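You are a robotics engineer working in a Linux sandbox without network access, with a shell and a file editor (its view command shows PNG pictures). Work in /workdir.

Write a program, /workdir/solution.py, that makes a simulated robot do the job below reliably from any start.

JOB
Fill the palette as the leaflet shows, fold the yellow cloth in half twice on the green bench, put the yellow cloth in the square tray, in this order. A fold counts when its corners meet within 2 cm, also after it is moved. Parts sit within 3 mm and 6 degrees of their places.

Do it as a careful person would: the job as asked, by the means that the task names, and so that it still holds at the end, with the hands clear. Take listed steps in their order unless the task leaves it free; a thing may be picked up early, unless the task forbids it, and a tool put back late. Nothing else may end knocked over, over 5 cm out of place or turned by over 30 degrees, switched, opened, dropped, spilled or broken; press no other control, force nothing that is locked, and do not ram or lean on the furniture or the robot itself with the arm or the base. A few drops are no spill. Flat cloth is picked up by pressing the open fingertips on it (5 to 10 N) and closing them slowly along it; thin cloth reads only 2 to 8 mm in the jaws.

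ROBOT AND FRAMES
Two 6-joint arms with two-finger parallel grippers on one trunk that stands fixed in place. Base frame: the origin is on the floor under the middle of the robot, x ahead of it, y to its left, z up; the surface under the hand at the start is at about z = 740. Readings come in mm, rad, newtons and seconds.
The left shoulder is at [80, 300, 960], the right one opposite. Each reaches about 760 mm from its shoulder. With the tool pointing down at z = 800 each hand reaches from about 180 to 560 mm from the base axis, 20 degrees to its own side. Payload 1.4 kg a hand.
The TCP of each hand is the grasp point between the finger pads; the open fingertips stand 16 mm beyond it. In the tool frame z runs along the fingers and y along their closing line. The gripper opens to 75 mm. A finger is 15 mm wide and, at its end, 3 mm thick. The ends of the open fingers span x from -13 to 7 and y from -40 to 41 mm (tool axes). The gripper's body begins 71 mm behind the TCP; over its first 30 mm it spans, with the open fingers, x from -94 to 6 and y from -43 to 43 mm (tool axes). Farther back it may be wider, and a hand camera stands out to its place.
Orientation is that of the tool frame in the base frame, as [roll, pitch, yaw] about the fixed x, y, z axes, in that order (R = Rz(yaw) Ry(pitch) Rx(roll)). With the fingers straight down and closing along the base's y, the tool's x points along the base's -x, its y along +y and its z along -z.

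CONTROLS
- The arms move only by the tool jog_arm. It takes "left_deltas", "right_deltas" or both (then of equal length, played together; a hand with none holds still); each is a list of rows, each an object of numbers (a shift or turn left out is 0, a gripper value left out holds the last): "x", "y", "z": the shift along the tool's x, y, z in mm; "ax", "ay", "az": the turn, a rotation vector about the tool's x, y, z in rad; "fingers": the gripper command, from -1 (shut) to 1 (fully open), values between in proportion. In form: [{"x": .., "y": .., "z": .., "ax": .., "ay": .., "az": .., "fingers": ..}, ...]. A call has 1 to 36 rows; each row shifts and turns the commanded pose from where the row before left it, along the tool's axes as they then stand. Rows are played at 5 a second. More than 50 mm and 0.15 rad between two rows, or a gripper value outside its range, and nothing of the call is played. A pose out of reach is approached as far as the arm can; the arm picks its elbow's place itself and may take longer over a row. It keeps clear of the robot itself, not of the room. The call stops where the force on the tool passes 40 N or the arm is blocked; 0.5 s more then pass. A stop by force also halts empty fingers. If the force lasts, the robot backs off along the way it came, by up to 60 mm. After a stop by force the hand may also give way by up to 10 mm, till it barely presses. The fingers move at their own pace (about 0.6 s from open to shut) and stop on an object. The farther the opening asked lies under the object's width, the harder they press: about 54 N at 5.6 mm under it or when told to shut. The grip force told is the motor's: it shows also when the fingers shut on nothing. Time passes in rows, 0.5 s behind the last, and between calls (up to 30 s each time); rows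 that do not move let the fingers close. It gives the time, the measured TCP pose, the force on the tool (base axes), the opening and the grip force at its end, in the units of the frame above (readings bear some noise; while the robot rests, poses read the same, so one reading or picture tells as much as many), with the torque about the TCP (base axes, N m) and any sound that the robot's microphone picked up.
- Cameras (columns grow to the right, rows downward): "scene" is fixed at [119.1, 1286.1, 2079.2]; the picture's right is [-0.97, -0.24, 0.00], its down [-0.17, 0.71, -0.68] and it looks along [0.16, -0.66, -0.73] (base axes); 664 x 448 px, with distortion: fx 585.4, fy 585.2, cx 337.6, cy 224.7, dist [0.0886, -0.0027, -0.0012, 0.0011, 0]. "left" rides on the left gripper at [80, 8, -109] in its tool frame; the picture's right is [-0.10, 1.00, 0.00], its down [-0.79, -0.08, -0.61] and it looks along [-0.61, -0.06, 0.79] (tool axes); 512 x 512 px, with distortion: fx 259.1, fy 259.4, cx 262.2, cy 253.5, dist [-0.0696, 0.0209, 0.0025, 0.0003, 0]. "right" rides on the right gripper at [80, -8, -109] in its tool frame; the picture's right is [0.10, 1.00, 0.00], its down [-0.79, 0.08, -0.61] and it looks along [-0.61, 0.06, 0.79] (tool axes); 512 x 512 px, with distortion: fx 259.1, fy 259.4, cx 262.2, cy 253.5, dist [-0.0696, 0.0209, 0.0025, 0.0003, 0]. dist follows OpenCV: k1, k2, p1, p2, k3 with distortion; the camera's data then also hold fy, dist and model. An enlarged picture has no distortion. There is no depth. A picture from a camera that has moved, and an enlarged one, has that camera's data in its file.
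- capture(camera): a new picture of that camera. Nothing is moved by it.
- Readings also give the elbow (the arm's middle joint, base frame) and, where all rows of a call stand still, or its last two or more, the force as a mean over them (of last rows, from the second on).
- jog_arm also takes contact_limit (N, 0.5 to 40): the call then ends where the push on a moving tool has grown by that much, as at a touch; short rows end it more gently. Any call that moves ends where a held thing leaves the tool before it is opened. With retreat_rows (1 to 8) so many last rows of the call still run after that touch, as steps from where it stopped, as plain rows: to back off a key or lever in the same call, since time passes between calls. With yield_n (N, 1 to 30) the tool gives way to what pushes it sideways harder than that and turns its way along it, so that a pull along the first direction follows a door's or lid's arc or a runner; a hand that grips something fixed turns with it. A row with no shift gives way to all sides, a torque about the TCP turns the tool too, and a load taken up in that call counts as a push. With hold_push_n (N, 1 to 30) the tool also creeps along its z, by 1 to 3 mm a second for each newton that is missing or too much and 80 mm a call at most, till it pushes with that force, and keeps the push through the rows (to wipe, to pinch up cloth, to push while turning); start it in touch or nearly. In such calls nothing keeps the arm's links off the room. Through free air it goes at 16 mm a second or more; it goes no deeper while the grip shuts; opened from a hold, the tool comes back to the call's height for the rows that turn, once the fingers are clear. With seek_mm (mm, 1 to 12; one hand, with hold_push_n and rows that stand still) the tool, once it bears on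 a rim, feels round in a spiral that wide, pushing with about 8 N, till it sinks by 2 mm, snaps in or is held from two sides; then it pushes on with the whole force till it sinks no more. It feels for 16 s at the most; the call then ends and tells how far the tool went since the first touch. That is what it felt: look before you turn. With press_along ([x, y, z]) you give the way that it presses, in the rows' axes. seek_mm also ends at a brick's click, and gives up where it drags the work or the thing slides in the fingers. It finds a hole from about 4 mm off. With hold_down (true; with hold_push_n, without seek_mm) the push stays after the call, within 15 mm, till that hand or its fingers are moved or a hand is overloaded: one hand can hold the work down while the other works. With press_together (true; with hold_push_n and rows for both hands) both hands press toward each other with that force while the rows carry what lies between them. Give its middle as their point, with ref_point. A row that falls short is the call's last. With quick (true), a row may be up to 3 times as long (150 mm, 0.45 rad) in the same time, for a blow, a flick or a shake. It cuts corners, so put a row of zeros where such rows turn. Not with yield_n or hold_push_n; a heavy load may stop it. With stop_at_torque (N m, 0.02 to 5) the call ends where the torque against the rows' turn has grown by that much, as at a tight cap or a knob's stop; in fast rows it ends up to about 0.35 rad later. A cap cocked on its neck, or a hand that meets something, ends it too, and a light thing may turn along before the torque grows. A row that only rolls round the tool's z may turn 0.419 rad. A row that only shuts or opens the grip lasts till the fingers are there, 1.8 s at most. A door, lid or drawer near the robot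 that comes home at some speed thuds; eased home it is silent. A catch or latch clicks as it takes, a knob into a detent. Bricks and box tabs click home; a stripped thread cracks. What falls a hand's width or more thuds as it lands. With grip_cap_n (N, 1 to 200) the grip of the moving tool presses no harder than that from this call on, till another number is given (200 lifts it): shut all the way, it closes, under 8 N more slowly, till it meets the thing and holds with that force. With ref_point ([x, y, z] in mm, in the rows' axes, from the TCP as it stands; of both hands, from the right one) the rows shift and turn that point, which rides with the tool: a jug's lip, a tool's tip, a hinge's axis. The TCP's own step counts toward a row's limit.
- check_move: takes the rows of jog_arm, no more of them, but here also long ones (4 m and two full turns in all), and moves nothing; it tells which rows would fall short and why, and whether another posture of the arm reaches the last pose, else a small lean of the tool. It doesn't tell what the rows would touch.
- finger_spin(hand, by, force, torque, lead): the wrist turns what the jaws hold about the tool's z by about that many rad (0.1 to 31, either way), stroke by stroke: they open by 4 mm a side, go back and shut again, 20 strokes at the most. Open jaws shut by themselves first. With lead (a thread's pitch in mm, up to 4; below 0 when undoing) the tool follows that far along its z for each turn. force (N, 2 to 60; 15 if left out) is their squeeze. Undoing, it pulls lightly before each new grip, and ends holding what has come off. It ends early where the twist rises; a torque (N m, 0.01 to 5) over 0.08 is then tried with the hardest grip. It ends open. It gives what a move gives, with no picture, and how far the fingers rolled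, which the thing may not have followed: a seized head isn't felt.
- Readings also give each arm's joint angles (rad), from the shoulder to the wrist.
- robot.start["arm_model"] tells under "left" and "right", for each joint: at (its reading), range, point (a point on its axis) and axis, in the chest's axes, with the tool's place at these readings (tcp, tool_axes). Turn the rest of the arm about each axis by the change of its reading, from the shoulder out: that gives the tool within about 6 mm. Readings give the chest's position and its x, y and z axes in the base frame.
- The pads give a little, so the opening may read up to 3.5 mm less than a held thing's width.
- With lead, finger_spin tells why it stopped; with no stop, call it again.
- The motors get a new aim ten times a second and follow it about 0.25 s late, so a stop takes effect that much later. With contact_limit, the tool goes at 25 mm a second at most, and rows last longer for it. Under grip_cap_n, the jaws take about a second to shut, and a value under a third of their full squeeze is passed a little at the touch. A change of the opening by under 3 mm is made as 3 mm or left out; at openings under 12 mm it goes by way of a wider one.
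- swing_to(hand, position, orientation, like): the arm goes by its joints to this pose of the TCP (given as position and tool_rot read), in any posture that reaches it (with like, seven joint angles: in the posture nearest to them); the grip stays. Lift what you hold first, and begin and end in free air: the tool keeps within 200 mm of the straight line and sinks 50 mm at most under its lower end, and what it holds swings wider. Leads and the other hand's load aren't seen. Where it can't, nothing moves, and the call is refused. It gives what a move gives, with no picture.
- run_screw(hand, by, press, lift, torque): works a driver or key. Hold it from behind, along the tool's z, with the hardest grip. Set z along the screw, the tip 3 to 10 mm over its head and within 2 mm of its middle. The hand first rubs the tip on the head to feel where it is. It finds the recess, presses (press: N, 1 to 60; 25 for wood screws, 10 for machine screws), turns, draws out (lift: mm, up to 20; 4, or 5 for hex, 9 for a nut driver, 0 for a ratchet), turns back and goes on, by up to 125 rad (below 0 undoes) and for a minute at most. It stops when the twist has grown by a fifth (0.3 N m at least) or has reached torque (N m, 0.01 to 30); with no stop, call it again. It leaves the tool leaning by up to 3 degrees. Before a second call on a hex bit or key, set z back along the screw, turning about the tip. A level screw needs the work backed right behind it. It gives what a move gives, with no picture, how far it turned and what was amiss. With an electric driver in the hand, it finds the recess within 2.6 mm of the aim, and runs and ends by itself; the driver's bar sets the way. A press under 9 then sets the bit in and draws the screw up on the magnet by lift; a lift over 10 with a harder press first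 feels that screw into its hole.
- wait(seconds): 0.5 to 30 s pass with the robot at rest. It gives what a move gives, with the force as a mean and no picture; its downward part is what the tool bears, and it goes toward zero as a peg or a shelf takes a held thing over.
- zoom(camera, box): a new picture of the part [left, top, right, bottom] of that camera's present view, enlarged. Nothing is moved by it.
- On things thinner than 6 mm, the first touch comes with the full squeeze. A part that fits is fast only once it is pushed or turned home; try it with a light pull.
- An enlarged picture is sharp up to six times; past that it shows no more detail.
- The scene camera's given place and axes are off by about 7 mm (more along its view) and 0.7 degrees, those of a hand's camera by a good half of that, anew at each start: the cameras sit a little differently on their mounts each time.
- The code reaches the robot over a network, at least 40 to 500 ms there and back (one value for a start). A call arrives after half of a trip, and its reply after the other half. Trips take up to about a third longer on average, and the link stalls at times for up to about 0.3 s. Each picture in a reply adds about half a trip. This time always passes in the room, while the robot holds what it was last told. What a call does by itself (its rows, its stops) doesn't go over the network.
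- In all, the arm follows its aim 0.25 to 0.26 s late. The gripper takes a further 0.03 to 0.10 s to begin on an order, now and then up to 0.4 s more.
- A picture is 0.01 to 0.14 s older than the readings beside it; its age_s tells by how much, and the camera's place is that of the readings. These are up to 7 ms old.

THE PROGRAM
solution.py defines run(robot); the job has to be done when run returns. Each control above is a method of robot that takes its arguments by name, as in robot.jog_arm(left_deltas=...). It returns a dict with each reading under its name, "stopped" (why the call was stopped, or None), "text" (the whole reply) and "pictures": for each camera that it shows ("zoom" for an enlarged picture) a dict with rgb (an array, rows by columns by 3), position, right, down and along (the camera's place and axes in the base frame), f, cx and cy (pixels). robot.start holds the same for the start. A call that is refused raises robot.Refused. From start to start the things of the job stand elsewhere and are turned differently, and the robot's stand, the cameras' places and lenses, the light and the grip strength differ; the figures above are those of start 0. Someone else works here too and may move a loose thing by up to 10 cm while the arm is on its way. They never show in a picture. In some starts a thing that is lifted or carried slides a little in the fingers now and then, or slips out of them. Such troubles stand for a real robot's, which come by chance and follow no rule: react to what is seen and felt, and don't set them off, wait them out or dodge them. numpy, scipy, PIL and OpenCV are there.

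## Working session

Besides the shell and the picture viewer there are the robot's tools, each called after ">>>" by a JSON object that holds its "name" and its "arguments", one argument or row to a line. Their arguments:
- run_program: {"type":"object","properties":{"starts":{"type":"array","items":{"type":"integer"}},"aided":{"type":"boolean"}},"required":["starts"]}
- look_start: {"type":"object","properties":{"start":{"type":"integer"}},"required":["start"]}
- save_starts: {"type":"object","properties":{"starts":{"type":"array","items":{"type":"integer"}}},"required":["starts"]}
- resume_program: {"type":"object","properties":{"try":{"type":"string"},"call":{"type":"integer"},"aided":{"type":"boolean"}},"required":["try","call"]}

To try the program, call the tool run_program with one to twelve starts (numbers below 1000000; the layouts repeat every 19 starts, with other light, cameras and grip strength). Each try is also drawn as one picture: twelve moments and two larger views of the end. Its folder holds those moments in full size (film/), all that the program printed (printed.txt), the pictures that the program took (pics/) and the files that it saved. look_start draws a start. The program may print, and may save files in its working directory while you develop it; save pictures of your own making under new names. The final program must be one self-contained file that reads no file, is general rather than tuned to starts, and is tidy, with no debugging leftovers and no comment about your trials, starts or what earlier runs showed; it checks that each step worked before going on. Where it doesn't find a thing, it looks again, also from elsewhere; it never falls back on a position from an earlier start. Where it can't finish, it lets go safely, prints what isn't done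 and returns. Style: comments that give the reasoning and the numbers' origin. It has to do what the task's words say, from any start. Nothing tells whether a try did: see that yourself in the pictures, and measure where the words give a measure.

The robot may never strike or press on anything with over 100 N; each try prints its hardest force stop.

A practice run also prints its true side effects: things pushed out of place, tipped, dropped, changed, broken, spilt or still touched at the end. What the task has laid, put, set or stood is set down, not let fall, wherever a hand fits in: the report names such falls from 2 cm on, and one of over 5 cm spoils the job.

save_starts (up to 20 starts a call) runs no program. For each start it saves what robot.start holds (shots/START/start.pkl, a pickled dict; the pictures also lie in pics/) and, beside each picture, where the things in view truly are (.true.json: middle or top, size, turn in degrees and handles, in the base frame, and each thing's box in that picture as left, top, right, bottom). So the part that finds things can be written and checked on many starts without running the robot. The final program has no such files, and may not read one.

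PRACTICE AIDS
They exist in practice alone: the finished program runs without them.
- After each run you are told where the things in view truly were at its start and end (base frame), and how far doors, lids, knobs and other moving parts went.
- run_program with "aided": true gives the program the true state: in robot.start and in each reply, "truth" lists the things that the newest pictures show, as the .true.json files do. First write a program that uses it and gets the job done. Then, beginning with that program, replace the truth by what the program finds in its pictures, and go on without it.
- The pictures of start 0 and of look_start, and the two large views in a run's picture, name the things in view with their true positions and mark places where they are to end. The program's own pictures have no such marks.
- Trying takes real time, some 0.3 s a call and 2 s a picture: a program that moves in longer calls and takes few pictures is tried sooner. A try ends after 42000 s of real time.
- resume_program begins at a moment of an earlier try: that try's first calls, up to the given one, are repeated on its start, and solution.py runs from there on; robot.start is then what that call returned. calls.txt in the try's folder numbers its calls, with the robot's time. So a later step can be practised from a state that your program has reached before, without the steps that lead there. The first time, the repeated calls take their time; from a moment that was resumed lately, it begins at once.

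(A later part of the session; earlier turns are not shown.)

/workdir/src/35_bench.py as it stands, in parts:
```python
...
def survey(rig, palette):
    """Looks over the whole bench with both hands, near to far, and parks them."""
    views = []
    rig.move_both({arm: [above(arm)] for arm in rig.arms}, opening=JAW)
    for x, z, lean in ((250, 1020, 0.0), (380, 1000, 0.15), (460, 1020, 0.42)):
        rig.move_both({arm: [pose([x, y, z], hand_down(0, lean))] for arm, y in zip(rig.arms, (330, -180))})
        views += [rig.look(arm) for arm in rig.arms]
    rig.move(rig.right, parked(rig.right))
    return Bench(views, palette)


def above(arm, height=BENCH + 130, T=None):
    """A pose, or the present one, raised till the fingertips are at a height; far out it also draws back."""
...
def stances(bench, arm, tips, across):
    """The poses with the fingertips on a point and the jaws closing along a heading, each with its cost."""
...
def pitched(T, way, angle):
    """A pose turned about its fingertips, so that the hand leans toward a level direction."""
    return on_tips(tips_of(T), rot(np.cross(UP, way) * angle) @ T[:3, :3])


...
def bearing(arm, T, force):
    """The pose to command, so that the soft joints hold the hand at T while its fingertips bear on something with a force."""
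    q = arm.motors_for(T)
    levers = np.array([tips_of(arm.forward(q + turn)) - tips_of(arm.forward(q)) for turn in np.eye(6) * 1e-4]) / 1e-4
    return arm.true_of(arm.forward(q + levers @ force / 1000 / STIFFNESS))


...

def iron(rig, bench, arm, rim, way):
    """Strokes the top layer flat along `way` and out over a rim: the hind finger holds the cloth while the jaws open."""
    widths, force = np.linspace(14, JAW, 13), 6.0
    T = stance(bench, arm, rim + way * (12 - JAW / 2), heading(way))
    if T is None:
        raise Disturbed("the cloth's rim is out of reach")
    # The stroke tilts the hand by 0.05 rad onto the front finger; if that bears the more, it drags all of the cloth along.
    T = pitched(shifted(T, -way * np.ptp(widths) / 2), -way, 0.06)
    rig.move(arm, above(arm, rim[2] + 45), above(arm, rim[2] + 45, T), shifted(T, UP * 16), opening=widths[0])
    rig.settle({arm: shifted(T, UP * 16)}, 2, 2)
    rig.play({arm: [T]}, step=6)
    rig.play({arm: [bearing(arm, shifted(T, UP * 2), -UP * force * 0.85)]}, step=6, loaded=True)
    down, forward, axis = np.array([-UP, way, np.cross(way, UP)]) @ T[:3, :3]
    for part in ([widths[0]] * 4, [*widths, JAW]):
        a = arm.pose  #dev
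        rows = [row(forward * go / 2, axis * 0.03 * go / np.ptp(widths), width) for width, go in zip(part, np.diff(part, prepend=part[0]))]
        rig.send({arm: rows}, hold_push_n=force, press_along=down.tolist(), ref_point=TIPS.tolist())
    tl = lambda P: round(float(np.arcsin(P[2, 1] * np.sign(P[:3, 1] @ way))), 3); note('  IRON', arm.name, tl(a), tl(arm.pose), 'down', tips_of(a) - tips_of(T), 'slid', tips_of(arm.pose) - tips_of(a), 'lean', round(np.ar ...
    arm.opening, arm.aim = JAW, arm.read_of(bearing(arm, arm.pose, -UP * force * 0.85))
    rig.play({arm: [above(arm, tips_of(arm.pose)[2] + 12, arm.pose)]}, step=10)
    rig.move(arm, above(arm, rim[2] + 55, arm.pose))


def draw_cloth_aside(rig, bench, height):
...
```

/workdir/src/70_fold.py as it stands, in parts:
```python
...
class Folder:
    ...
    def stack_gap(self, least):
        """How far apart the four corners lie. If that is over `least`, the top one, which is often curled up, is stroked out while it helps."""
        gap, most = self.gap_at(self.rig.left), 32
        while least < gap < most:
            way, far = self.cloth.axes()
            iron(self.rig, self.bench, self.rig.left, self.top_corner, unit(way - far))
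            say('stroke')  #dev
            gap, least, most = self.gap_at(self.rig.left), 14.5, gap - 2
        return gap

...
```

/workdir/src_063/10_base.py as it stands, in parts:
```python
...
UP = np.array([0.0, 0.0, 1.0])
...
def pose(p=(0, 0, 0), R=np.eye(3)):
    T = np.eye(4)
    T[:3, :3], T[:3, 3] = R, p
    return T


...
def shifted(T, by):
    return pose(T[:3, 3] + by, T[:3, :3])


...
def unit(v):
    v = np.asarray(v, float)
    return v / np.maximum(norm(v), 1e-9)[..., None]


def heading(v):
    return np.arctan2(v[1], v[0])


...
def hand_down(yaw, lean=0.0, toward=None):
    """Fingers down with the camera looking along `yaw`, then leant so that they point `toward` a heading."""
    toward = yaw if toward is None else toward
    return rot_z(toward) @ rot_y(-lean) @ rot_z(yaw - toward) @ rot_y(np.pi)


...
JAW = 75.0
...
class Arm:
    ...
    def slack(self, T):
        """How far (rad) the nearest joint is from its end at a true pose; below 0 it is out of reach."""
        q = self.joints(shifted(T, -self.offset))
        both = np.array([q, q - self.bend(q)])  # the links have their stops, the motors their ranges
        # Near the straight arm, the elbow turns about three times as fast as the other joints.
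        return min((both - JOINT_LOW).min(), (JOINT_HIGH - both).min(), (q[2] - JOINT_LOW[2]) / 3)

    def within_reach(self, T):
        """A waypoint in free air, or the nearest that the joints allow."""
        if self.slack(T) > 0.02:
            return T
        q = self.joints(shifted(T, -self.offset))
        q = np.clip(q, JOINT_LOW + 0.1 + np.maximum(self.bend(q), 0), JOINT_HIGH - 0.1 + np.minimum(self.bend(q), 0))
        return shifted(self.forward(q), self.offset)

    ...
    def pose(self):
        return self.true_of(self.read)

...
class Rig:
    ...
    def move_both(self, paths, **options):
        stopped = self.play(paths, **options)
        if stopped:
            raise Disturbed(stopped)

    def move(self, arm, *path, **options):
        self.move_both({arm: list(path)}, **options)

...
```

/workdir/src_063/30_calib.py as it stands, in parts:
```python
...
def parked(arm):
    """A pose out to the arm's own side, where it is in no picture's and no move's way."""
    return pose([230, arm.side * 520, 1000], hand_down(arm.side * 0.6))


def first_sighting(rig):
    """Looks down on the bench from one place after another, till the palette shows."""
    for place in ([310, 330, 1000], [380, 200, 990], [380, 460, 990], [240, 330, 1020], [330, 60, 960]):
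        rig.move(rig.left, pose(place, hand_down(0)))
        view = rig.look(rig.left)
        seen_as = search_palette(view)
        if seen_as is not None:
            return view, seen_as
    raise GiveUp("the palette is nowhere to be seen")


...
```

```bash
cd /workdir && cat src/60_clothsee.py; cat exp/dev3.py | head -120; cat exp/e43.py
```

```text
# ------------------------------------------------------------------ seeing the cloth

SIDE = 308.0           # of the square cloth, measured on pictures of it spread out
CLOTH_TOP = BENCH + 1.5


class Tip:
    """A point of the cloth's outline in one picture, as it would lie if it were flat on the bench."""

    def __init__(self, view, one, other):
        """`one` and `other` are the outline's points on its two sides, from the tip outward."""
        lines = []
        for side in (one[3:], other[3:]):
            middle = side.mean(0)
            along = np.linalg.svd(side - middle)[2][0]
            lines.append((middle, along * np.sign(along @ (side[-1] - side[0]))))
        (a, self.first), (b, self.second) = lines
        meet = a + self.first * np.linalg.lstsq(np.column_stack([self.first, -self.second]), b - a, rcond=None)[0][0]
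        self.blunt = norm(meet - one[0])
        self.bent = max(np.std(np.cross(side - middle, along)[:, 2]) for side, (middle, along) in zip((one[3:], other[3:]), lines))
        self.point = meet if self.blunt < 3 else one[0]
        self.inward = unit(self.first + self.second)
        self.angle = np.arccos(np.clip(self.first @ self.second, -1, 1))
        self.view = view
        # A real corner that lies flat is square, straight to 0.25 mm and sharp to 1.5 mm; the end of a fold is rounder.
        self.doubt = (abs(self.angle - np.pi / 2) / (35 * DEG) + max(0, self.bent - 0.25) / 0.5 + max(0, self.blunt - 1.5) / 1.5)


def tips_in(view, reach=22):
    """The pointed parts of the cloth's outline, each judged by `reach` mm on both sides."""
    yellow = cv2.morphologyEx(materials(view)[2].astype(np.uint8), cv2.MORPH_OPEN, np.ones((2, 2), np.uint8))
    clear = cv2.erode(view.clear_of_hand().astype(np.uint8), np.ones((5, 5), np.uint8), borderValue=0)
    tips = []
    for contour in cv2.findContours(yellow, cv2.RETR_EXTERNAL, cv2.CHAIN_APPROX_NONE)[0]:
        if cv2.contourArea(contour) < 1000:
            continue
        pixels = ndimage.gaussian_filter1d(contour[:, 0].astype(float), 1.0, axis=0, mode="wrap")
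        points = view.on_plane(pixels, CLOTH_TOP)
        run = np.r_[0, np.cumsum(norm(np.diff(points, axis=0)))]
        steps = np.arange(0, run[-1], 1.0)
        free = np.interp(steps, run, sample(clear, pixels)) > 0.99
        points = np.column_stack([np.interp(steps, run, column) for column in points.T])
        sense = np.sign(np.cross(points, np.roll(points, -1, axis=0))[:, 2].sum())
        turn = 0
        for span in (reach // 3, reach):
            back, ahead = points - np.roll(points, span, axis=0), np.roll(points, -span, axis=0) - points
            turn = turn + sense * np.arctan2(np.cross(back, ahead)[:, 2], (back * ahead).sum(1)) / 2
        peaks = (turn == ndimage.maximum_filter1d(turn, reach, mode="wrap")) & (turn > 45 * DEG)
        for index in np.flatnonzero(peaks & ndimage.minimum_filter1d(free, reach + 1, mode="wrap")):
            sides = [(index + way * np.arange(reach)) % len(points) for way in (-1, 1)]
            tips.append(Tip(view, *(points[side[free[side]]] for side in sides)))
    return tips


def crossing(sightings):
    """Where the rays (view, point on the bench) meet, and by how much they miss that place."""
    across = [np.eye(3) - np.outer(ray, ray) for ray in (unit(point - view.pose[:3, 3]) for view, point in sightings)]
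    points = [point for _, point in sightings]
    lowest = 0.003 * np.outer(UP, UP)  # a lone ray ends on the bench
    meet = np.linalg.solve(sum(across) + lowest, sum(A @ point for A, point in zip(across, points)) + lowest @ points[0])
    return meet, max(norm(A @ (meet - point)) for A, point in zip(across, points))


class Corner:
    """Where the rays to some tips meet, and how doubtful it is that a real corner lies flat there."""

    def __init__(self, tips):
        self.point, self.miss = crossing([(tip.view, tip.point) for tip in tips])
        self.height = self.point[2] - CLOTH_TOP
        self.inward = unit(sum(tip.inward for tip in tips))
        lone = len({tip.view.arm for tip in tips}) == 1
        self.doubt = np.median([tip.doubt for tip in tips]) + max(0, self.height - 6) / 15 + 0.7 * lone
        self.point[2] = BENCH


class End:
    """A place to take the cloth by: a `flat` corner, or else something pointed. Its merit tells how likely a corner is in it."""

    def __init__(self, point, inward, merit, flat=False, height=0.0):
        self.point, self.inward, self.merit, self.flat, self.height = point, inward, merit, flat, max(height, 0)

    def forms(self):
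        """A flat corner whose edge the hand doesn't get at can still be taken like any pointed end."""
        return [self, End(self.point, self.inward, self.merit, False, self.height)] if self.flat else [self]


class Cloth:
    """The cloth as pictures from several places show it."""

    grid = Grid((100, -600), (800, 600), 2.0)

    def __init__(self, views):
        grid = self.grid
        yellow, other = np.zeros((2,) + grid.shape)
        for view in views:
            mask = ndimage.binary_fill_holes(materials(view)[2])
            yellow += view.from_above(mask, grid, CLOTH_TOP)
            other += view.from_above(view.clear_of_hand(4) & ~mask, grid, CLOTH_TOP)
        self.mask = ndimage.binary_fill_holes(largest_part(ndimage.binary_opening(yellow > other + 0.4, iterations=2)))
        self.points = grid.points(BENCH)[self.mask]
        self.area = len(self.points) * grid.cell ** 2
        if self.area < 4000:
            raise Disturbed("the cloth is nowhere to be seen")
        self.middle = self.points.mean(0)
        self.whole = (yellow + other)[ndimage.binary_dilation(self.mask, iterations=2)].min() > 0.3
        to_cloth = depth_inside(~self.mask, grid.cell)
        tips = sorted((tip for view in views for tip in tips_in(view) if grid.sample(to_cloth, tip.point[None])[0] < 25), key=lambda tip: tip.doubt)
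        self.corners = []
        while tips:
            same = [tips.pop(0)]
            for tip in sorted(tips, key=lambda tip: norm(tip.point - same[0].point)):
                joined = Corner(same + [tip])
                if all(tip.view is not each.view for each in same) and tip.inward @ same[0].inward > 0.6 and joined.miss < 5 and -12 < joined.height < 50:
                    same.append(tip)
                    tips.remove(tip)
            if all(norm(Corner(same).point - corner.point) > 12 for corner in self.corners):
                self.corners.append(Corner(same))

    def frame(self):
        """The corners of the smallest rectangle round the cloth: near right, far right, far left, near left."""
        box = np.array([at_height(xy, BENCH) for xy in cv2.boxPoints(cv2.minAreaRect(self.points[:, :2].astype(np.float32)))])
        return np.array(sorted(box, key=lambda corner: heading(corner - box.mean(0))))

    def axes(self):
        """The directions of the frame's sides: to the left, and away from the robot."""
        frame = self.frame()
        way = unit(frame[2] + frame[3] - frame[0] - frame[1])
        return way, np.cross(way, UP)

    def lies_as(self, length, width):
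        """Whether the outline fills a rectangle of about that size; the round of a fold adds some millimetres."""
        frame = self.frame()
        sides = np.sort(norm(frame[:2] - frame[1:3]))
        return np.abs(sides - [width + 5, length + 5]).max() < 25 and self.area > 0.8 * sides.prod()

    def corner_near(self, point, within):
        return min((corner for corner in self.corners if norm(corner.point - point) < within), key=lambda corner: corner.doubt, default=None)

    def ends(self):
        """Flat corners, the narrow lobes that the corners of a heap roll up into, and what else is pointed."""
        grid, places, ends = self.grid, self.grid.points(BENCH), []
        # A disc of 30 mm radius that is moved about in the outline gets within 13 mm of a square corner.
        core = depth_inside(self.mask, grid.cell) > 30
        beyond = (depth_inside(~core, grid.cell) - 30) * self.mask
        labels, count = ndimage.label(beyond > 4)
        for cell in ndimage.maximum_position(beyond, labels, range(1, count + 1)):
            if beyond[cell] > 15 and core.any():
                point = places[cell]
                last = places[(labels == labels[cell]) & (beyond > beyond[cell] - 15)].mean(0)
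                inward = unit(min(places[core], key=lambda place: norm(place - last)) - last)
                ends.append(End(last + inward * ((point - last) @ inward), inward, np.interp(beyond[cell], [15, 24, 45], [0.8, 1.2, 1.5])))
        for corner in self.corners:
            wedge = corner.point + 55 * np.array([level(heading(corner.inward) + turn) for turn in (-0.5, 0, 0.5)])
            flat = corner.doubt < 2 and grid.sample(self.mask, wedge).min() > 0.5
            merit = np.interp(corner.doubt, [0.6, 2, 6], [1.5, 0.6, 0.2]) if flat else np.interp(corner.doubt, [2, 6], [0.5, 0.2])
            rivals = [end for end in ends if norm(end.point - corner.point) < 35]
            if all(end.merit < merit + 0.3 * flat for end in rivals):
                ends = [end for end in ends if end not in rivals] + [End(corner.point, corner.inward, merit, flat, corner.height)]
        return ends


def see_cloth(rig, middle):
    """Both hands look down on the cloth, on its near part and on its far part."""
    draw_back(rig)
    for _ in range(3):
        views = []
        for x in np.clip(middle[0] + np.array([-105, 10]), [255, 300], [400, 470]):
            places = {arm: np.array([x, np.clip(middle[1], -130, 130) + arm.side * 150, 1000]) for arm in rig.arms}
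            rig.move_both({arm: [leaning(arm, place, 0.0)] for arm, place in places.items()}, opening=JAW)
            views += [rig.look(arm, middle, 470) for arm in rig.arms]
        cloth = Cloth(views)
        if cloth.whole and norm(cloth.middle - middle) < 110:
            break
        middle = cloth.middle
    return cloth


def yellow_near(view, point, reach):
    """The places level with a point, and within a reach of it, at which a picture shows the nearest piece of cloth."""
    grid, z = Grid(point - reach, point + reach, 0.6), max(point[2], CLOTH_TOP)
    places = grid.points(z)
    distance = norm(places - point)
    yellow = ndimage.binary_opening(view.from_above(materials(view)[2], grid, z) > 0.5, iterations=2) & (distance < reach)
    labels, _ = ndimage.label(yellow)
    return places[yellow & (labels == labels.flat[np.where(yellow, distance, np.inf).argmin()])]


def outermost(view, point, outward, reach, band=np.inf):
    """The cloth's last point along a direction, near a point and within a band about the line through it; or None."""
    places = yellow_near(view, point, reach)
    places = places[abs((places - point) @ np.cross(UP, outward)) < band]
    if len(places) < 50:
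        return None
    along = places @ outward
    last = places[along > along.max() - 0.7].mean(0)
    return last if norm(last - point) < reach - 4 else None


def rims_in(view, yellow):
    """Mask of the thin lines and sharp steps in the cloth; stains and shadows are softer or shorter."""
    bright = view.colour[..., :2].sum(2)
    bright = bright / np.sqrt(blur(bright, 6) + 20)  # grain grows with the root of the brightness
    x, y = np.mgrid[-9:10, -9:10]
    fine, soft = np.zeros((2,) + bright.shape)
    for angle in np.arange(12) * np.pi / 12:
        for lines, width in ((fine, 1.2), (soft, 3.0)):
            across, along = (x * np.cos(angle) + y * np.sin(angle)) / width, (y * np.cos(angle) - x * np.sin(angle)) / 3.5
            bell = np.exp(-(across ** 2 + along ** 2) / 2)
            kernel = bell * (across ** 2 - (bell * across ** 2).sum() / bell.sum()) / bell.sum()
            np.maximum(lines, abs(cv2.filter2D(bright, -1, kernel)), out=lines)
    labels, _ = ndimage.label(fine > 2 * np.median(fine[yellow]) + 0.3 * ndimage.maximum_filter(soft, 5), np.ones((3, 3)))
    lengths = np.array([0] + [np.hypot(*[part.stop - part.start for part in box]) for box in ndimage.find_objects(labels)])
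    return (lengths > 26)[labels]


def stacked_corners(view, corner, outward):
    """The corners that a close picture shows where several ought to meet, the top one first; None if no flat one lies on top.

    The top corner is the tip of the outermost wedge of cloth that no rim crosses. The others show in the outline.
    """
    tint = blur(view.colour[..., 0] - view.colour[..., 2], 0.8)  # the cloth tints the shadow beside it, but only faintly
    yellow = materials(view)[2] & (tint > 0.3 * ndimage.maximum_filter(tint, 9)) & (tint > 0.17 * ndimage.maximum_filter(tint, 45))
    yellow = ndimage.binary_fill_holes(largest_part(ndimage.binary_opening(yellow, iterations=2)))
    if not yellow.any():
        return None
    grid, z = Grid(corner - 100, corner + 100, 0.5), CLOTH_TOP + 4
    places = grid.points(z)
    cloth, hidden = view.from_above(yellow, grid, z) > 0.5, view.from_above(view.clear_of_hand(4), grid, z) < 0.5
    disc = cv2.getStructuringElement(cv2.MORPH_ELLIPSE, (31, 31))  # a stain at the rim bites a notch out of the outline
    whole = cv2.morphologyEx(cloth.astype(np.uint8), cv2.MORPH_CLOSE, disc)
    smooth = cloth & (view.from_above(rims_in(view, yellow), grid, z) < 0.3)
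    wedge = np.zeros((281, 281), np.float32)
    cv2.fillConvexPoly(wedge, np.int32([140.5 - cells * level(heading(outward) + turn)[:2] for cells, turn in ((0, 0), (124, -0.42), (124, 0.42))]), 1)
    fits = smooth & (cv2.filter2D((~smooth & ~hidden).astype(np.float32), -1, wedge) < 2.5)
    if not fits.any():
        return None
    columns, rows = max(cv2.findContours(whole, cv2.RETR_EXTERNAL, cv2.CHAIN_APPROX_NONE)[0], key=len)[:, 0].T
    outline, share = places[rows, columns], blur(whole, 5)[rows, columns]
    seen = ~ndimage.binary_dilation(hidden, iterations=8)[rows, columns] & (norm(outline - corner) < 55)
    if not seen.any():
        return None
    # Cloth fills half of the ring round a point of a straight edge, a quarter of that round a corner.
    sharp = seen & (share == ndimage.minimum_filter1d(share, 25, mode="wrap")) & (share < 0.42)
    top, last = (points[(points @ outward).argmax()] for points in (places[fits], outline[seen]))
    return np.vstack([top + outward * 1.5, last, outline[sharp]])


# ---- dev helpers
import pickle,time,os,traceback
np.set_printoptions(precision=1,suppress=True,linewidth=200)
LOG=[]; TAG=['']; _D=dict(centre=[0,0,0],yaw=0,tilt=0,own_corners=[[0,0,0]]*4,lies_open=0,top_z=0); TRUTH={k:dict(_D) for k in ('yellow cloth','square tray','china palette','no paint')}; LIMIT=[6000,60,6500]; TROUBLES=[0]; T0=time.time()
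class Spy:
    def __init__(s,robot): s.r=robot; s.start=robot.start; s.Refused=robot.Refused; s.time=robot.start.get('time',0); s.note(robot.start); s.last=robot.start
    def note(s,r):
        for t in r.get('truth') or []:
            if 'centre' in t: TRUTH[t['name']]=t
        s.time=r.get('time',s.time); s.last=r
        if 'time' in r: s.reading=r
    def __getattr__(s,n):
        f=getattr(s.r,n)
        def g(**k):
            s.calls=s.__dict__.get('calls',0)+1
            if s.time-s.start.get('time',0)>LIMIT[0] or time.time()-T0>LIMIT[2]: raise KeyboardInterrupt('watchdog time')
            if TROUBLES[0]>LIMIT[1]: raise KeyboardInterrupt('watchdog troubles')
            r=f(**k); s.note(r)
            if 'time' in r and 'yellow cloth' in TRUTH: print(s.calls,TAG[0],r['time'],r['left_position'],r['right_position'],r['left_gripper_width'],r['right_gripper_width'],r['left_ft_force'][2],r['right_ft_force'][2],TRUTH['yellow cloth']['own_corners'],file=open('trace.txt','a'))
            odd=[x for x in r if len(x)>22 and 'joint' not in x and 'times' not in x]
            if odd or r.get('stopped'): note('  call',s.calls,n,r.get('stopped'),[(x,r[x]) for x in odd])
            return r
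        return g
_look=Rig.look
def look(self,arm,*a):
    v=_look(self,arm,*a)
    LOG.append(dict(cam=arm.name,tag=TAG[0],pic=dict(rgb=v.rgb,f=v.focal[0],fy=v.focal[1],cx=v.centre[0],cy=v.centre[1],dist=v.dist),read=v.read,width=v.width,errors=arm.errors.copy(),given=arm.given_mount,wb=arm.white_balance,
        truth={k:dict(t) for k,t in TRUTH.items()},time=self.robot.time,call=self.robot.__dict__.get('calls',0),poses={a.name:a.pose for a in self.arms},widths={a.name:a.width for a in self.arms}))
    v.index=len(LOG)-1
    return v
Rig.look=look
class Jpg:
    def __init__(s,a): s.b=cv2.imencode('.jpg',np.ascontiguousarray(a),[cv2.IMWRITE_JPEG_QUALITY,93,cv2.IMWRITE_JPEG_SAMPLING_FACTOR,cv2.IMWRITE_JPEG_SAMPLING_FACTOR_444])[1]
    def __reduce__(s): return cv2.imdecode,(s.b,1)
def save(**k): pickle.dump([dict(l,pic=dict(l['pic'],rgb=Jpg(l['pic']['rgb']))) for l in LOG],open('log.pkl','wb')); pickle.dump(k,open('state.pkl','wb'))
def true_pose(name):
    t=TRUTH[name]; return pose(t['centre'],rot_z(t['yaw']*DEG))
START=int(os.path.basename(os.getcwd()).split('start')[-1].split('_')[0]) if 'start' in os.path.basename(os.getcwd()) else -1
def scene(rig,box=None,tag=None):
    p=(rig.robot.capture(camera='scene')['pictures']['scene'] if box is None else rig.robot.zoom(camera='scene',box=box)['pictures']['zoom'])
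    LOG.append(dict(cam='scene',tag=tag or TAG[0],pic=p,truth={k:dict(t) for k,t in TRUTH.items()},time=rig.robot.time,call=rig.robot.calls))
def scene_at(rig,p,size=500,tag=None):
    c=rig.robot.start['pictures']['scene']
    q=apply(inverse(camera_pose(c)),p); u=q[:2]/q[2]*c['f']+[c['cx'],c['cy']]; h=size/2/q[2]*c['f']
    u=np.clip(u,h,[664-h,448-h]); scene(rig,[int(u[0]-h),int(u[1]-h),int(u[0]+h),int(u[1]+h)],tag)
def own(): return np.array(TRUTH['yellow cloth']['own_corners'])
STATE={}
def note(*a):
    TROUBLES[0]+=str(a[0]).startswith('TROUBLE'); print(*a,file=open('notes.txt','a'))
def pan_errs(pans):
    o=[]
    for p in pans:
        tn=min([k for k in TRUTH if 'paint' in k],key=lambda k:norm(p.middle-TRUTH[k]['centre'])); u=TRUTH[tn]
        o.append(f"{p.hue}/{tn.split()[0]} {p.middle-u['centre']} {np.arccos(p.pose[2,2])/DEG:.0f}/{u['tilt']} {p.shade:.2f}")
    return o
def report(tag):
    C=own(); t=TRUTH['yellow cloth']; D=sorted(norm(C[i]-C[j]) for i in range(4) for j in range(i))
    note(tag,C.astype(int).tolist(),'d',np.round(D).astype(int),t['lies_open'],t['top_z'])
    return D
IDX=[0,1,2,3]
_report=report
def report(tag):
    C=own()
    if tag=='  back':
        o=np.argsort(C[:,2]); h,t=sorted(o[:2],key=lambda i:-C[i,1]),sorted(o[2:],key=lambda i:-C[i,1]); IDX[:]=[h[0],t[0],t[1],h[1]]
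    if not IDX or TAG[0].startswith('round'): return _report(tag)
    C=C[IDX]; t=TRUTH['yellow cloth']; D=sorted(norm(C[i]-C[j]) for i in range(4) for j in range(i)); I=lambda v:np.round(v).astype(int).tolist()
    if D[-1]>200: note(tag,'L1',I(C[0]),'2-1',I(C[1]-C[0]),'| L4',I(C[3]),'3-4',I(C[2]-C[3]),'d',I([norm(C[1]-C[0]),norm(C[2]-C[3])]),'top',t['top_z'],'log',len(LOG))
    else: note(tag,'L1',I(C[0]),'2',I(C[1]-C[0]),'3',I(C[2]-C[0]),'4',I(C[3]-C[0]),'max',I(D[-1]),'top',t['top_z'],'log',len(LOG))
    return D
def trouble(e): note('TROUBLE',e,[(f.name,f.lineno) for f in traceback.extract_tb(e.__traceback__)][1:])
def DEV_HELD(arm): return apply(inverse(arm.pose),own()[IDX][2:]).round().astype(int).tolist()

STORY=[]
def gaps_true():
    C=own(); return sorted(norm(C[i]-C[j]) for i in range(4) for j in range(i))
def DEV_GAP(gaps):
    D=gaps_true(); report('   true'); STORY.append('%s[%s|%d]'%(TAG[0][:2],'/'.join('%.0f'%g for g in gaps),D[-1] if D[-1]<150 else D[1]))
def DEV_SEEN(F):
    c=F.cloth; f=c.frame(); TAG[0]='round' if not F.folded else 'look'; report('SEEN'); TAG[0]='look'
    note('  area %.2f'%(c.area/SIDE**2),c.whole,norm(f-np.roll(f,1,0)),'call',F.rig.robot.calls,'log',len(LOG),'t',F.rig.robot.time,'real',round(time.time()-T0))
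    for k in c.corners: note('    ',k.point[:2],'h %.0f doubt %.1f true %.0f'%(k.height,k.doubt,norm(own()[:,:2]-k.point[:2]).min()))
def _mark(cls,name,letter):
    f=getattr(cls,name)
    def g(*a,**k):
        STORY.append(letter)
        try: return f(*a,**k)
        except Disturbed: STORY.append('!'); raise
    setattr(cls,name,g)
for _n,_l in (('spread','s'),('fetch','fetch'),('open_up','open'),('fold_anew','anew'),('fold_once','F1'),('fold_again','F2'),('put_in_tray','T')): _mark(Folder,_n,_l)
_plan=Folder.plan_room
def _plan_room(F): STORY.append('pans(t%d,r%d,tr%d)'%(F.rig.robot.time,time.time()-T0,TROUBLES[0])); _plan(F)
Folder.plan_room=_plan_room
def setup(robot,fresh=False):
    "rig with the calibration cached for this start"
    robot=Spy(robot); f=f'/workdir/cal/{START}.pkl'
    if os.path.exists(f) and not fresh:
        c=pickle.load(open(f,'rb'))
        if 'left' not in robot.start.get('pictures',{}) or 'right' not in robot.start['pictures']:
            robot.start=dict(robot.wait(seconds=.5)); robot.start['pictures']={n:dict(p,rgb=np.zeros((512,512,3),'u1')) for n,p in c['pics'].items()}
        rig=Rig(robot)
        for a in rig.arms: a.given_mount=c[a.name]['given']; a.set_errors(c[a.name]['errors']); a.white_balance=c[a.name]['wb']
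        return rig,c['pal']
    rig=Rig(robot); TAG[0]='cal'; pal=calibrate(rig)
    pics={n:{k:v for k,v in robot.start['pictures'][n].items() if k!='rgb'} for n in ('left','right')}
    c={a.name:dict(given=a.given_mount,errors=a.errors,wb=a.white_balance) for a in rig.arms}|dict(pal=pal,pics=pics)
    pickle.dump(c,open('cal.pkl','wb'))
    try: pickle.dump(c,open(f,'wb'))
    except Exception as e: print('cannot cache',e)
    return rig,pal
def dev_clear(F):
    "carries pans that lie in the cloth's place onto the palette"
    rig=F.rig; a=rig.left; k=0
    for n,t in list(TRUTH.items()):
        if 'paint pan' not in n or t['centre'][1]>F.place[1]+SIDE/2+32 or F.bench.grid.sample(F.bench.to_cloth,np.array([t['centre']]))[0]<1 or t['centre'][1]>F.palette[1,3]-112 and t['centre'][1]>F.place[1]+SIDE/2+20: continue
        p=np.array(t['centre'],float); T=stance(F.bench,a,at_height(p,max(744,t['foot_top_z'][1]-12)),t['yaw']*DEG)
        if T is None: continue
        rig.move(a,above(a,BENCH+70),above(a,BENCH+70,T),shifted(T,UP*25),opening=42); rig.play({a:[T]},step=15); rig.fingers([a],0)
# the real loop; after a success the cloth is undone and folded again
LIMIT[:]=[5000,25,2900]
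def main(rig,pal):
    F=ready(rig,pal); mishaps=0; force=[False]; g=F.gap_at
    F.gap_at=lambda *a: 999 if force[0] else g(*a)
    while True:
        try:
            force[0]&=F.folded
            if F.advance(mishaps%4==3): STORY.append('\n DONE true %.0f real %d\n'%(gaps_true()[-1],time.time()-T0)); force[0]=True
            mishaps=0
        except Disturbed as e: trouble(e); mishaps+=1; F.put_down()
```

```bash
cd /workdir && python3 - <<'E'
import re
p='src/35_bench.py'; s=open(p).read()
s=s.replace("rig.move_both({arm: [pose([x, y, z], hand_down(0, lean))] for arm, y in zip(rig.arms, (330, -180))})","rig.move_both({arm: [arm.within_reach(pose([x, y, z], hand_down(0, lean)))] for arm, y in zip(rig.arms, (330, -180))})")
old=s[s.index('def iron('):s.index('    rig.move(arm, above(arm, rim[2] + 45)')]
new='''def iron(rig, bench, arm, rim, way):
    """Strokes the top layer flat along `way` and out over a rim; tells whether the hand got there.

    The hind finger holds the cloth while the jaws open.
    """
    widths, force = np.linspace(14, JAW, 13), 6.0
    ends = sorted(stances(bench, arm, rim + way * (12 - JAW / 2), heading(way)), key=lambda each: each[0])
    # The stroke tilts the hand by 0.05 rad onto the front finger; if that bears the more, it drags all of the cloth along.
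    starts = (pitched(shifted(T, -way * np.ptp(widths) / 2), -way, 0.06) for _, T in ends)
    T = next((T for T in starts if min(arm.slack(shifted(T, UP * 16)), arm.slack(bearing(arm, T, -UP * force))) > 0.015), None)
    if T is None:
        return False
'''
s=s.replace(old,new)
s=s.replace("    rig.move(arm, above(arm, rim[2] + 55, arm.pose))\n","    rig.move(arm, above(arm, rim[2] + 55, arm.pose))\n    return True\n")
open(p,'w').write(s)
p='src/70_fold.py'; s=open(p).read()
s=s.replace("""            iron(self.rig, self.bench, self.rig.left, self.top_corner, unit(way - far))
""","""            if not any(iron(self.rig, self.bench, self.rig.left, self.top_corner, unit(way - far * share)) for share in (1, 0.6, 0.3)):
                break
""")
open(p,'w').write(s)
p='src/30_calib.py'; s=open(p).read()
s=s.replace("    return pose([230, arm.side * 520, 1000], hand_down(arm.side * 0.6))","    return arm.within_reach(pose([230, arm.side * 520, 1000], hand_down(arm.side * 0.6)))")
s=s.replace("rig.move(rig.left, pose(place, hand_down(0)))","rig.move(rig.left, rig.left.within_reach(pose(place, hand_down(0))))")
open(p,'w').write(s)
E
for d in runs/064_start*; do echo $d; grep -h "^ *area" $d/notes.txt | awk '{printf "%s@%s ", $2, $NF}'; echo; cat $d/printed.txt | tail -8 | cut -c1-400 | grep -v "^Spread\|^First\|^Second\|^In the\|^The " ; done
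```

```text
runs/064_start200

EXC Disturbed('a pose is out of reach') [('main', 2831), ('ready', 2799), ('_plan_room', 2763), ('plan_room', 2020), ('look_round', 1997), ('survey', 864), ('move_both', 315), ('play', 284)]
runs/064_start201
0.29@236 0.85@420 0.52@768 0.53@1099 0.50@1462 0.26@1835 0.25@2061 0.25@2089 0.25@2114 0.25@2141 0.28@2327 0.92@2524 0.53@2852 
EXC KeyboardInterrupt('watchdog time') [('main', 2836), ('advance', 2647), ('g', 2758), ('fold_anew', 2433), ('take', 2141), ('catch', 2118), ('play', 305), ('send', 267), ('g', 2687)]
runs/064_start202

EXC Disturbed('a pose is out of reach') [('main', 2831), ('ready', 2799), ('_plan_room', 2763), ('plan_room', 2020), ('look_round', 1997), ('survey', 864), ('move_both', 315), ('play', 284)]
runs/064_start203
0.27@167 0.78@354 0.92@533 0.77@695 0.91@846 1.02@992 0.53@1210 0.27@1489 0.27@1728 0.98@2224 0.99@2470 1.03@2642 0.54@2873 
EXC KeyboardInterrupt('watchdog time') [('main', 2836), ('advance', 2638), ('g', 2758), ('fold_again', 2528), ('plough', 2494), ('pinch', 966), ('settle', 330), ('move_both', 315), ('play', 305), ('send', 267), ('g', 2687)]
runs/064_start204
0.29@163 0.88@393 0.54@694 0.49@961 0.91@1195 1.02@1331 0.53@1651 0.53@2116 0.28@2389 1.03@2823 
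EXC KeyboardInterrupt('watchdog time') [('main', 2836), ('advance', 2654), ('g', 2758), ('spread', 2252), ('hang_and_lay', 2258), ('hang', 2195), ('stretch', 2204), ('carry', 2180), ('move_both', 315), ('play', 305), ('send', 267), ('g', 2687)]
runs/064_start205
0.28@234 0.38@534 0.68@789 0.71@996 0.62@1202 0.89@1432 0.53@1815 0.27@2179 0.26@2385 0.26@2490 
EXC KeyboardInterrupt('watchdog time') [('main', 2836), ('advance', 2620), ('see_cloth', 1824), ('move_both', 315), ('play', 305), ('send', 267), ('g', 2687)]
runs/064_start206
0.24@241 0.66@495 0.52@739 0.84@971 0.87@1156 0.89@1331 0.79@1538 0.79@1639 0.67@1861 0.65@2100 0.68@2274 0.51@2608 0.56@2879 
EXC KeyboardInterrupt('watchdog time') [('main', 2836), ('advance', 2654), ('g', 2758), ('spread', 2251), ('<genexpr>', 2251), ('take', 2141), ('catch', 2118), ('play', 305), ('send', 267), ('g', 2687)]
runs/064_start207
0.24@194 0.63@415 0.58@579 0.98@798 0.48@1108 0.34@1276 0.49@1455 0.53@1677 0.76@1867 0.79@2081 0.83@2268 0.72@2472 0.55@2692 
EXC KeyboardInterrupt('watchdog time') [('main', 2836), ('advance', 2620), ('see_cloth', 1825), ('look', 2697), ('look', 341), ('rest', 256), ('wait', 247), ('g', 2687)]
runs/064_start208
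0.50@333 0.78@762 0.51@1008 0.27@1294 1.05@1593 0.54@1953 0.28@2237 0.26@2421 0.26@2447 0.26@2471 0.26@2494 0.30@2700 
EXC KeyboardInterrupt('watchdog time') [('main', 2836), ('advance', 2620), ('see_cloth', 1825), ('look', 2697), ('look', 349), ('g', 2687)]
runs/064_start209
0.29@261 1.00@471 0.53@846 0.27@1159 0.26@1385 0.26@1499 1.01@2018 0.53@2354 0.28@2806 
EXC KeyboardInterrupt('watchdog time') [('main', 2836), ('advance', 2650), ('g', 2758), ('open_up', 2442), ('take', 2141), ('catch', 2113), ('pinch', 978), ('press', 976), ('send', 267), ('g', 2687)]
runs/064_start210

EXC Disturbed('stopped in row 9 (left hand): the force on the tool passed its limit at 64 N (the readings are from after the stop); the commanded pose is  [('main', 2831), ('ready', 2799), ('dev_clear', 2789), ('move', 320), ('move_both', 317)]
runs/064_start211
0.28@197 1.02@363 0.53@686 0.27@978 0.26@1155 0.26@1240 1.03@1583 0.54@1891 0.28@2180 0.27@2371 0.27@2464 0.91@2813 
EXC KeyboardInterrupt('watchdog time') [('main', 2836), ('advance', 2654), ('g', 2758), ('spread', 2251), ('take_edge', 2241), ('take_corners', 2238), ('take', 2141), ('catch', 2113), ('pinch', 978), ('press', 976), ('send', 267), ('g', 2687)]grep: runs/064_start200/notes.txt: No such file or directory
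grep: runs/064_start202/notes.txt: No such file or directory
```

```bash
cd /workdir && sed -n 120,160p exp/dev3.py; for d in runs/061_start*; do echo $d $(tail -1 $d/calls.txt | cut -c1-60) $(grep -c "^Spread" $d/printed.txt) $(grep -c "opened up" $d/printed.txt) $(grep -c anew $d/printed.txt) $(grep -c "^First fold, left" $d/printed.txt) $(grep -c "^Second" $d/printed.txt) $(grep -c "^In the" $d/printed.txt); done; ls runs | tail -30
```

```text
        rig.move(a,above(a,BENCH+70),above(a,BENCH+70,T),shifted(T,UP*25),opening=42); rig.play({a:[T]},step=15); rig.fingers([a],0)
        rig.play({a:[above(a,BENCH+70),leaning(a,apply(F.palette,[-60+45*(k%3),25-50*(k//3),0])*[1,1,0]+UP*(BENCH+70),0),leaning(a,apply(F.palette,[-60+45*(k%3),25-50*(k//3),0])*[1,1,0]+UP*(BENCH+24),0)]}); rig.fingers([a],45); k+=1
    rig.move(a,above(a)); note('cleared',k)

RNG=np.random.default_rng(START+1000*int(os.path.basename(os.getcwd())[:3]) if START>=0 else 0)
def say(tag):
    "true corner offsets into the story"
    C=own()[IDX]; I=lambda v:','.join('%d'%round(x) for x in v); D=gaps_true(); report(tag)
    STORY.append('\n %s '%tag+('%s | %s'%(I(C[1]-C[0]),I(C[2]-C[3])) if D[-1]>150 else '%s | %s | %s = %d'%(I(C[1]-C[0]),I(C[2]-C[0]),I(C[3]-C[0]),D[-1])))
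def ready(rig,pal):
    F=Folder(rig,pal); F.plan_room(); dev_clear(F); end=apply(pal,PALETTE_CORNERS)[:,1].min(); by=RIGHTMOST+SIDE/2+ROOM+4-end
    if by>9:
        G=Filler(rig,pal); G.bench=F.bench
        def chk(): 
            rig.move(rig.left,above(rig.left)); rig.robot.capture(camera='scene'); t=TRUTH['china palette']; t=t if t['centre'][0] else dict(centre=pal[:3,3]+[0,by,0],yaw=heading(pal[:3,0])/DEG); d=wrap(2*(t['yaw']*DEG-heading(pal[:3,0])))/2
            G.palette=pose(at_height(t['centre'],PALETTE_TOP),rot_z(d)@pal[:3,:3])
        G.check_palette=chk; G.slide_palette(pal[1,3]+by); F.palette=G.palette; F.plan_room()
    F.move_tray(F.tray_aside,22,.14); return F
def until(F,done,rounds):
    for _ in range(rounds):
        if done(): return True
        try: F.advance(False)
        except Disturbed as e: trouble(e); F.put_down()
    return done()
def run(robot):
    rig=None
    try:
        rig,pal=setup(robot); main(rig,pal)
    except (Exception,KeyboardInterrupt) as e:
        tb=traceback.extract_tb(e.__traceback__); print('EXC',repr(e)[:150],[(f.name,f.lineno) for f in tb][1:])
    finally:
        print(' '.join(STORY),'| real',round(time.time()-T0),file=open('story.txt','w')); save()

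def VARIANT():
    v=[(70,.8),(52,1.0)][RNG.integers(2)]; STORY.append('v%d'%v[0]); return v
def DEV_TOP(arm,step,hold,before):
    P=apply(inverse(arm.pose),own()[IDX]); d=own()[IDX]-before[IDX]
    note('  TOP',arm.name,'step',step,'w',arm.width,'inset',hold.inset[:2],'moved',np.round(d).astype(int).tolist(),'in tool',np.round(P).astype(int).tolist())
    STORY.append('%s%.1f:%.1f'%(arm.name[0],step,arm.width))
runs/061_start100 703 1153.0 s jog_arm 2 0 0 1 1 1
runs/061_start101 1560 2650.7 s jog_arm 15 1 0 2 2 2
runs/061_start102 2369 3201.0 s jog_arm 24 2 0 3 3 3
runs/061_start103 895 1209.5 s jog_arm 6 0 0 1 1 1
runs/061_start104 3574 5009.6 s jog_arm 45 5 0 6 3 2
runs/061_start105 914 1193.2 s jog_arm 3 1 0 2 1 1
runs/061_start106 1383 2340.3 s jog_arm 4 2 0 3 2 1
runs/061_start107 799 1318.5 s jog_arm 4 0 0 1 1 1
runs/061_start108 2900 4332.2 s jog_arm 27 6 0 8 4 2
runs/061_start109 1840 2514.2 s jog_arm 15 3 0 4 3 2
runs/061_start110 3413 5164.2 s jog_arm 44 4 0 5 2 2
runs/061_start111 3133 5380.4 s jog_arm 51 1 0 2 2 1
061_start107
061_start108
061_start109
061_start110
061_start111
062_start100
063_start10
063_start14
063_start19
063_start2
063_start21
063_start25
063_start28
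063_start38
063_start44
063_start47
063_start6
063_start9
064_start200
064_start201
064_start202
064_start203
064_start204
064_start205
064_start206
064_start207
064_start208
064_start209
064_start210
064_start211
```

```bash
cd /workdir && for d in runs/064_start*; do echo "== $d"; cat $d/story.txt | tr '\n' ' ' | sed 's/ fold1[^[]*ch/ ch/g; s/  */ /g' | cut -c1-1100; echo; done
```

```text
== runs/064_start200
pans(t102,r128,tr0) | real 130 

== runs/064_start201
pans(t109,r130,tr0) pans(t153,r175,tr0) s s F1 ch[38/27|12] anew l-3.0:2.0 r-3.0:2.2 F1 ch[23/30|15] anew l-3.0:2.8 r-3.0:0.0 r-2.0:2.2 F1 ch[19/8|8] ch[15/15|8] F2 fold2 -2,-3,1 | 12,-7,18 | 11,-13,16 = 23 iron2 -2,-3,1 | 14,-4,15 | 12,-9,15 = 21 st[21/12|21] T tray -1,0,1 | 10,-10,16 | 8,-21,13 = 25 in[26/27|25] in[26/27|25] in[26/27|25] fetch s s F1 ch[35/32|30] anew | real 2904 

== runs/064_start202
pans(t98,r104,tr0) | real 106 

== runs/064_start203
pans(t100,r108,tr0) s s s s s s F1 ch[29/5|23] ch[11/18|23] F2 fold2 6,2,3 | 13,-2,12 | 11,0,15 = 18 iron2 5,3,0 | 6,3,9 | 1,3,15 = 15 st[10/5|15] T tray 2,0,2 | 1,-2,12 | -13,-14,2 = 20 in[17/19|20] stroke 2,1,2 | -3,0,9 | -13,-15,0 = 22 in[19/20|22] open r-3.0:2.4 bared 2,-1,1 | -93,184,-31 l-3.0:2.4 s F1 s s F1 ch[19/19|25] ch[15/10|25] F2 | real 2900 

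== runs/064_start204
pans(t96,r104,tr0) s s F1 ch[39/34|31] anew l-3.0:2.3 r-3.0:2.1 F1 ch[30/33|33] anew l-3.0:3.0 r-3.0:0.0 r-2.0:0.0 r-1.0:2.3 s s F1 ch[29/14|21] ch[22/23|21] anew l-3.0:2.3 r-3.0:0.0 r-2.0:0.0 r-1.0:0.0 r0.2:1.9 F1 ch[1/0|6] ch[7/2|6] F2 fold2 -2,1,4 | 11,14,3 | -5,-5,5 = 24 iron2 -1,1,1 | -6,19,2 | -12,-6,5 = 25 st[25/25|25] stroke -2,1,1 | -7,19,2 | -15,-5,3 = 25 st[24/24|25] open r-3.0:2.3 bared -1,2,1 | -106,173,-29 l-3.0:0.0 l-2.0:0.0 l-1.0:2.3 s | real 2912 

== runs/064_start205
pans(t127,r138,tr0) s s s s s s F1 ch[1/1|8] ch[9/9|8] F2 fold2 1,4,0 | 3,19,3 | 3,7,7 = 19 iron2 1,4,1 | 2,18,5 | 0,7,7 = 18 st[16/13|18] T tray 1,2,1 | 1,13,7 | 0,2,9 = 14 in[12/12|14] stroke 2,2,1 | 2,13,7 | -1,2,9 = 14 in[12/12|14] DONE true 15 real 2476 open r-3.0:1.7 bared 2,1,1 | -90,207,-35 l-3.0:2.6 | real 2900 

== runs/064_start206
pans(t100,r116,tr0) pans(t159,r178,tr0) s s s s s s s ! s s s ! s s s | real 2906 

== runs/064_start207
pans(t107,r128,tr0) s s s s F1 ch[38/28|40] anew l-3.0:3.8 r-3.0:2.1 s s s s s s s s | real 2901 

== runs/064_start208
pans(t99,r119,tr0) pans(t155,r269,tr0) s s F1 ch[11/10|14] ch[17/0|14] F2 fold2 2,-8,2 | 14,11,0 | -2,-8,2 = 24 iron2 2,-9,1 | 10,13,0 | -4,-8,0 = 25 st[25/24|25] stroke 1,-10,1 | 8,13,0 | -8,-9,0 = 27 st[27/27|27] open r-3.0:2.5 bared 2,-9,2 | -106,171,-27 l-3.0:1.8 s F1 ch[11/9|9] ch[11/10|9] F2 fold2 5,6,3 | 1,0,3 | 2,-4,13 = 14 iron2 4,7,3 | 0,-1,3 | 2,-3,13 = 14 st[14/12|14] T tray 3,5,6 | -2,-10,3 | 1,-12,13 = 18 in[17/15|18] in[18/16|18] in[18/15|18] fetch s | real 2900 

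== runs/064_start209
pans(t124,r122,tr0) pans(t198,r196,tr0) s s F1 ch[6/1|9] ch[9/9|9] F2 fold2 2,5,3 | 7,1,12 | 6,-4,13 = 14 iron2 2,5,2 | 5,4,7 | 5,-2,8 = 9 st[15/9|9] T tray 1,2,2 | 1,-2,8 | -2,-13,8 = 16 in[17/17|16] stroke 1,2,2 | 1,-1,6 | -3,-8,7 = 11 in[11/13|11] DONE true 12 real 1484 open r-3.0:2.3 bared 1,2,1 | -102,188,-21 l-3.0:2.3 s F1 ch[6/3|18] ch[18/19|18] F2 fold2 -18,-4,3 | -20,-38,25 | -12,-20,26 = 49 iron2 -17,-5,0 | -28,-6,19 | -17,-18,11 = 34 st[26/26|34] stroke -17,-5,0 | -31,-3,14 | -17,-17,11 = 34 st[28/29|34] open | real 2906 

== runs/064_start210
pans(t109,r114,tr0) | real 195 

== runs/064_start211
pans(t106,r106,tr0) s s F1 ch[4/1|16] ch[22/17|16] F2 fold2 1,-1,2 | 9,-3,5 | 13,-4,11 = 17 iron2 1,-1,2 | 9,-2,3 | 11,-1,5 = 12 st[13/13|12] T tray 1,-5,2 | 11,-3,4 | 10,-5,5 = 12 in[13/12|12] stroke 1,-6,2 | 11,-3,3 | 8,-4,5 = 11 in[11/10|11] DONE true 12 real 1231 open r-3.0:3.5 bared 1,-6,1 | -97,181,-18 l-3.0:1.9 s F1 ch[6/2|18] ch[23/16|18] F2 fold2 2,-1,2 | 4,-5,3 | 10,-7,16 = 20 iron2 2,-1,2 | 4,-5,3 | 6,-9,12 = 16 st[16/13|16] T tray 2,1,2 | 2,-6,3 | 2,-13,12 = 17 in[19/16|17] stroke 1,0,2 | 2,-5,3 | -1,-11,12 = 16 in[16/14|16] DONE true 16 real 2454 open r-3.0:2.2 bared 2,0,2 | -74,200,-14 l-3.0:2.2 s | real 2900 
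```

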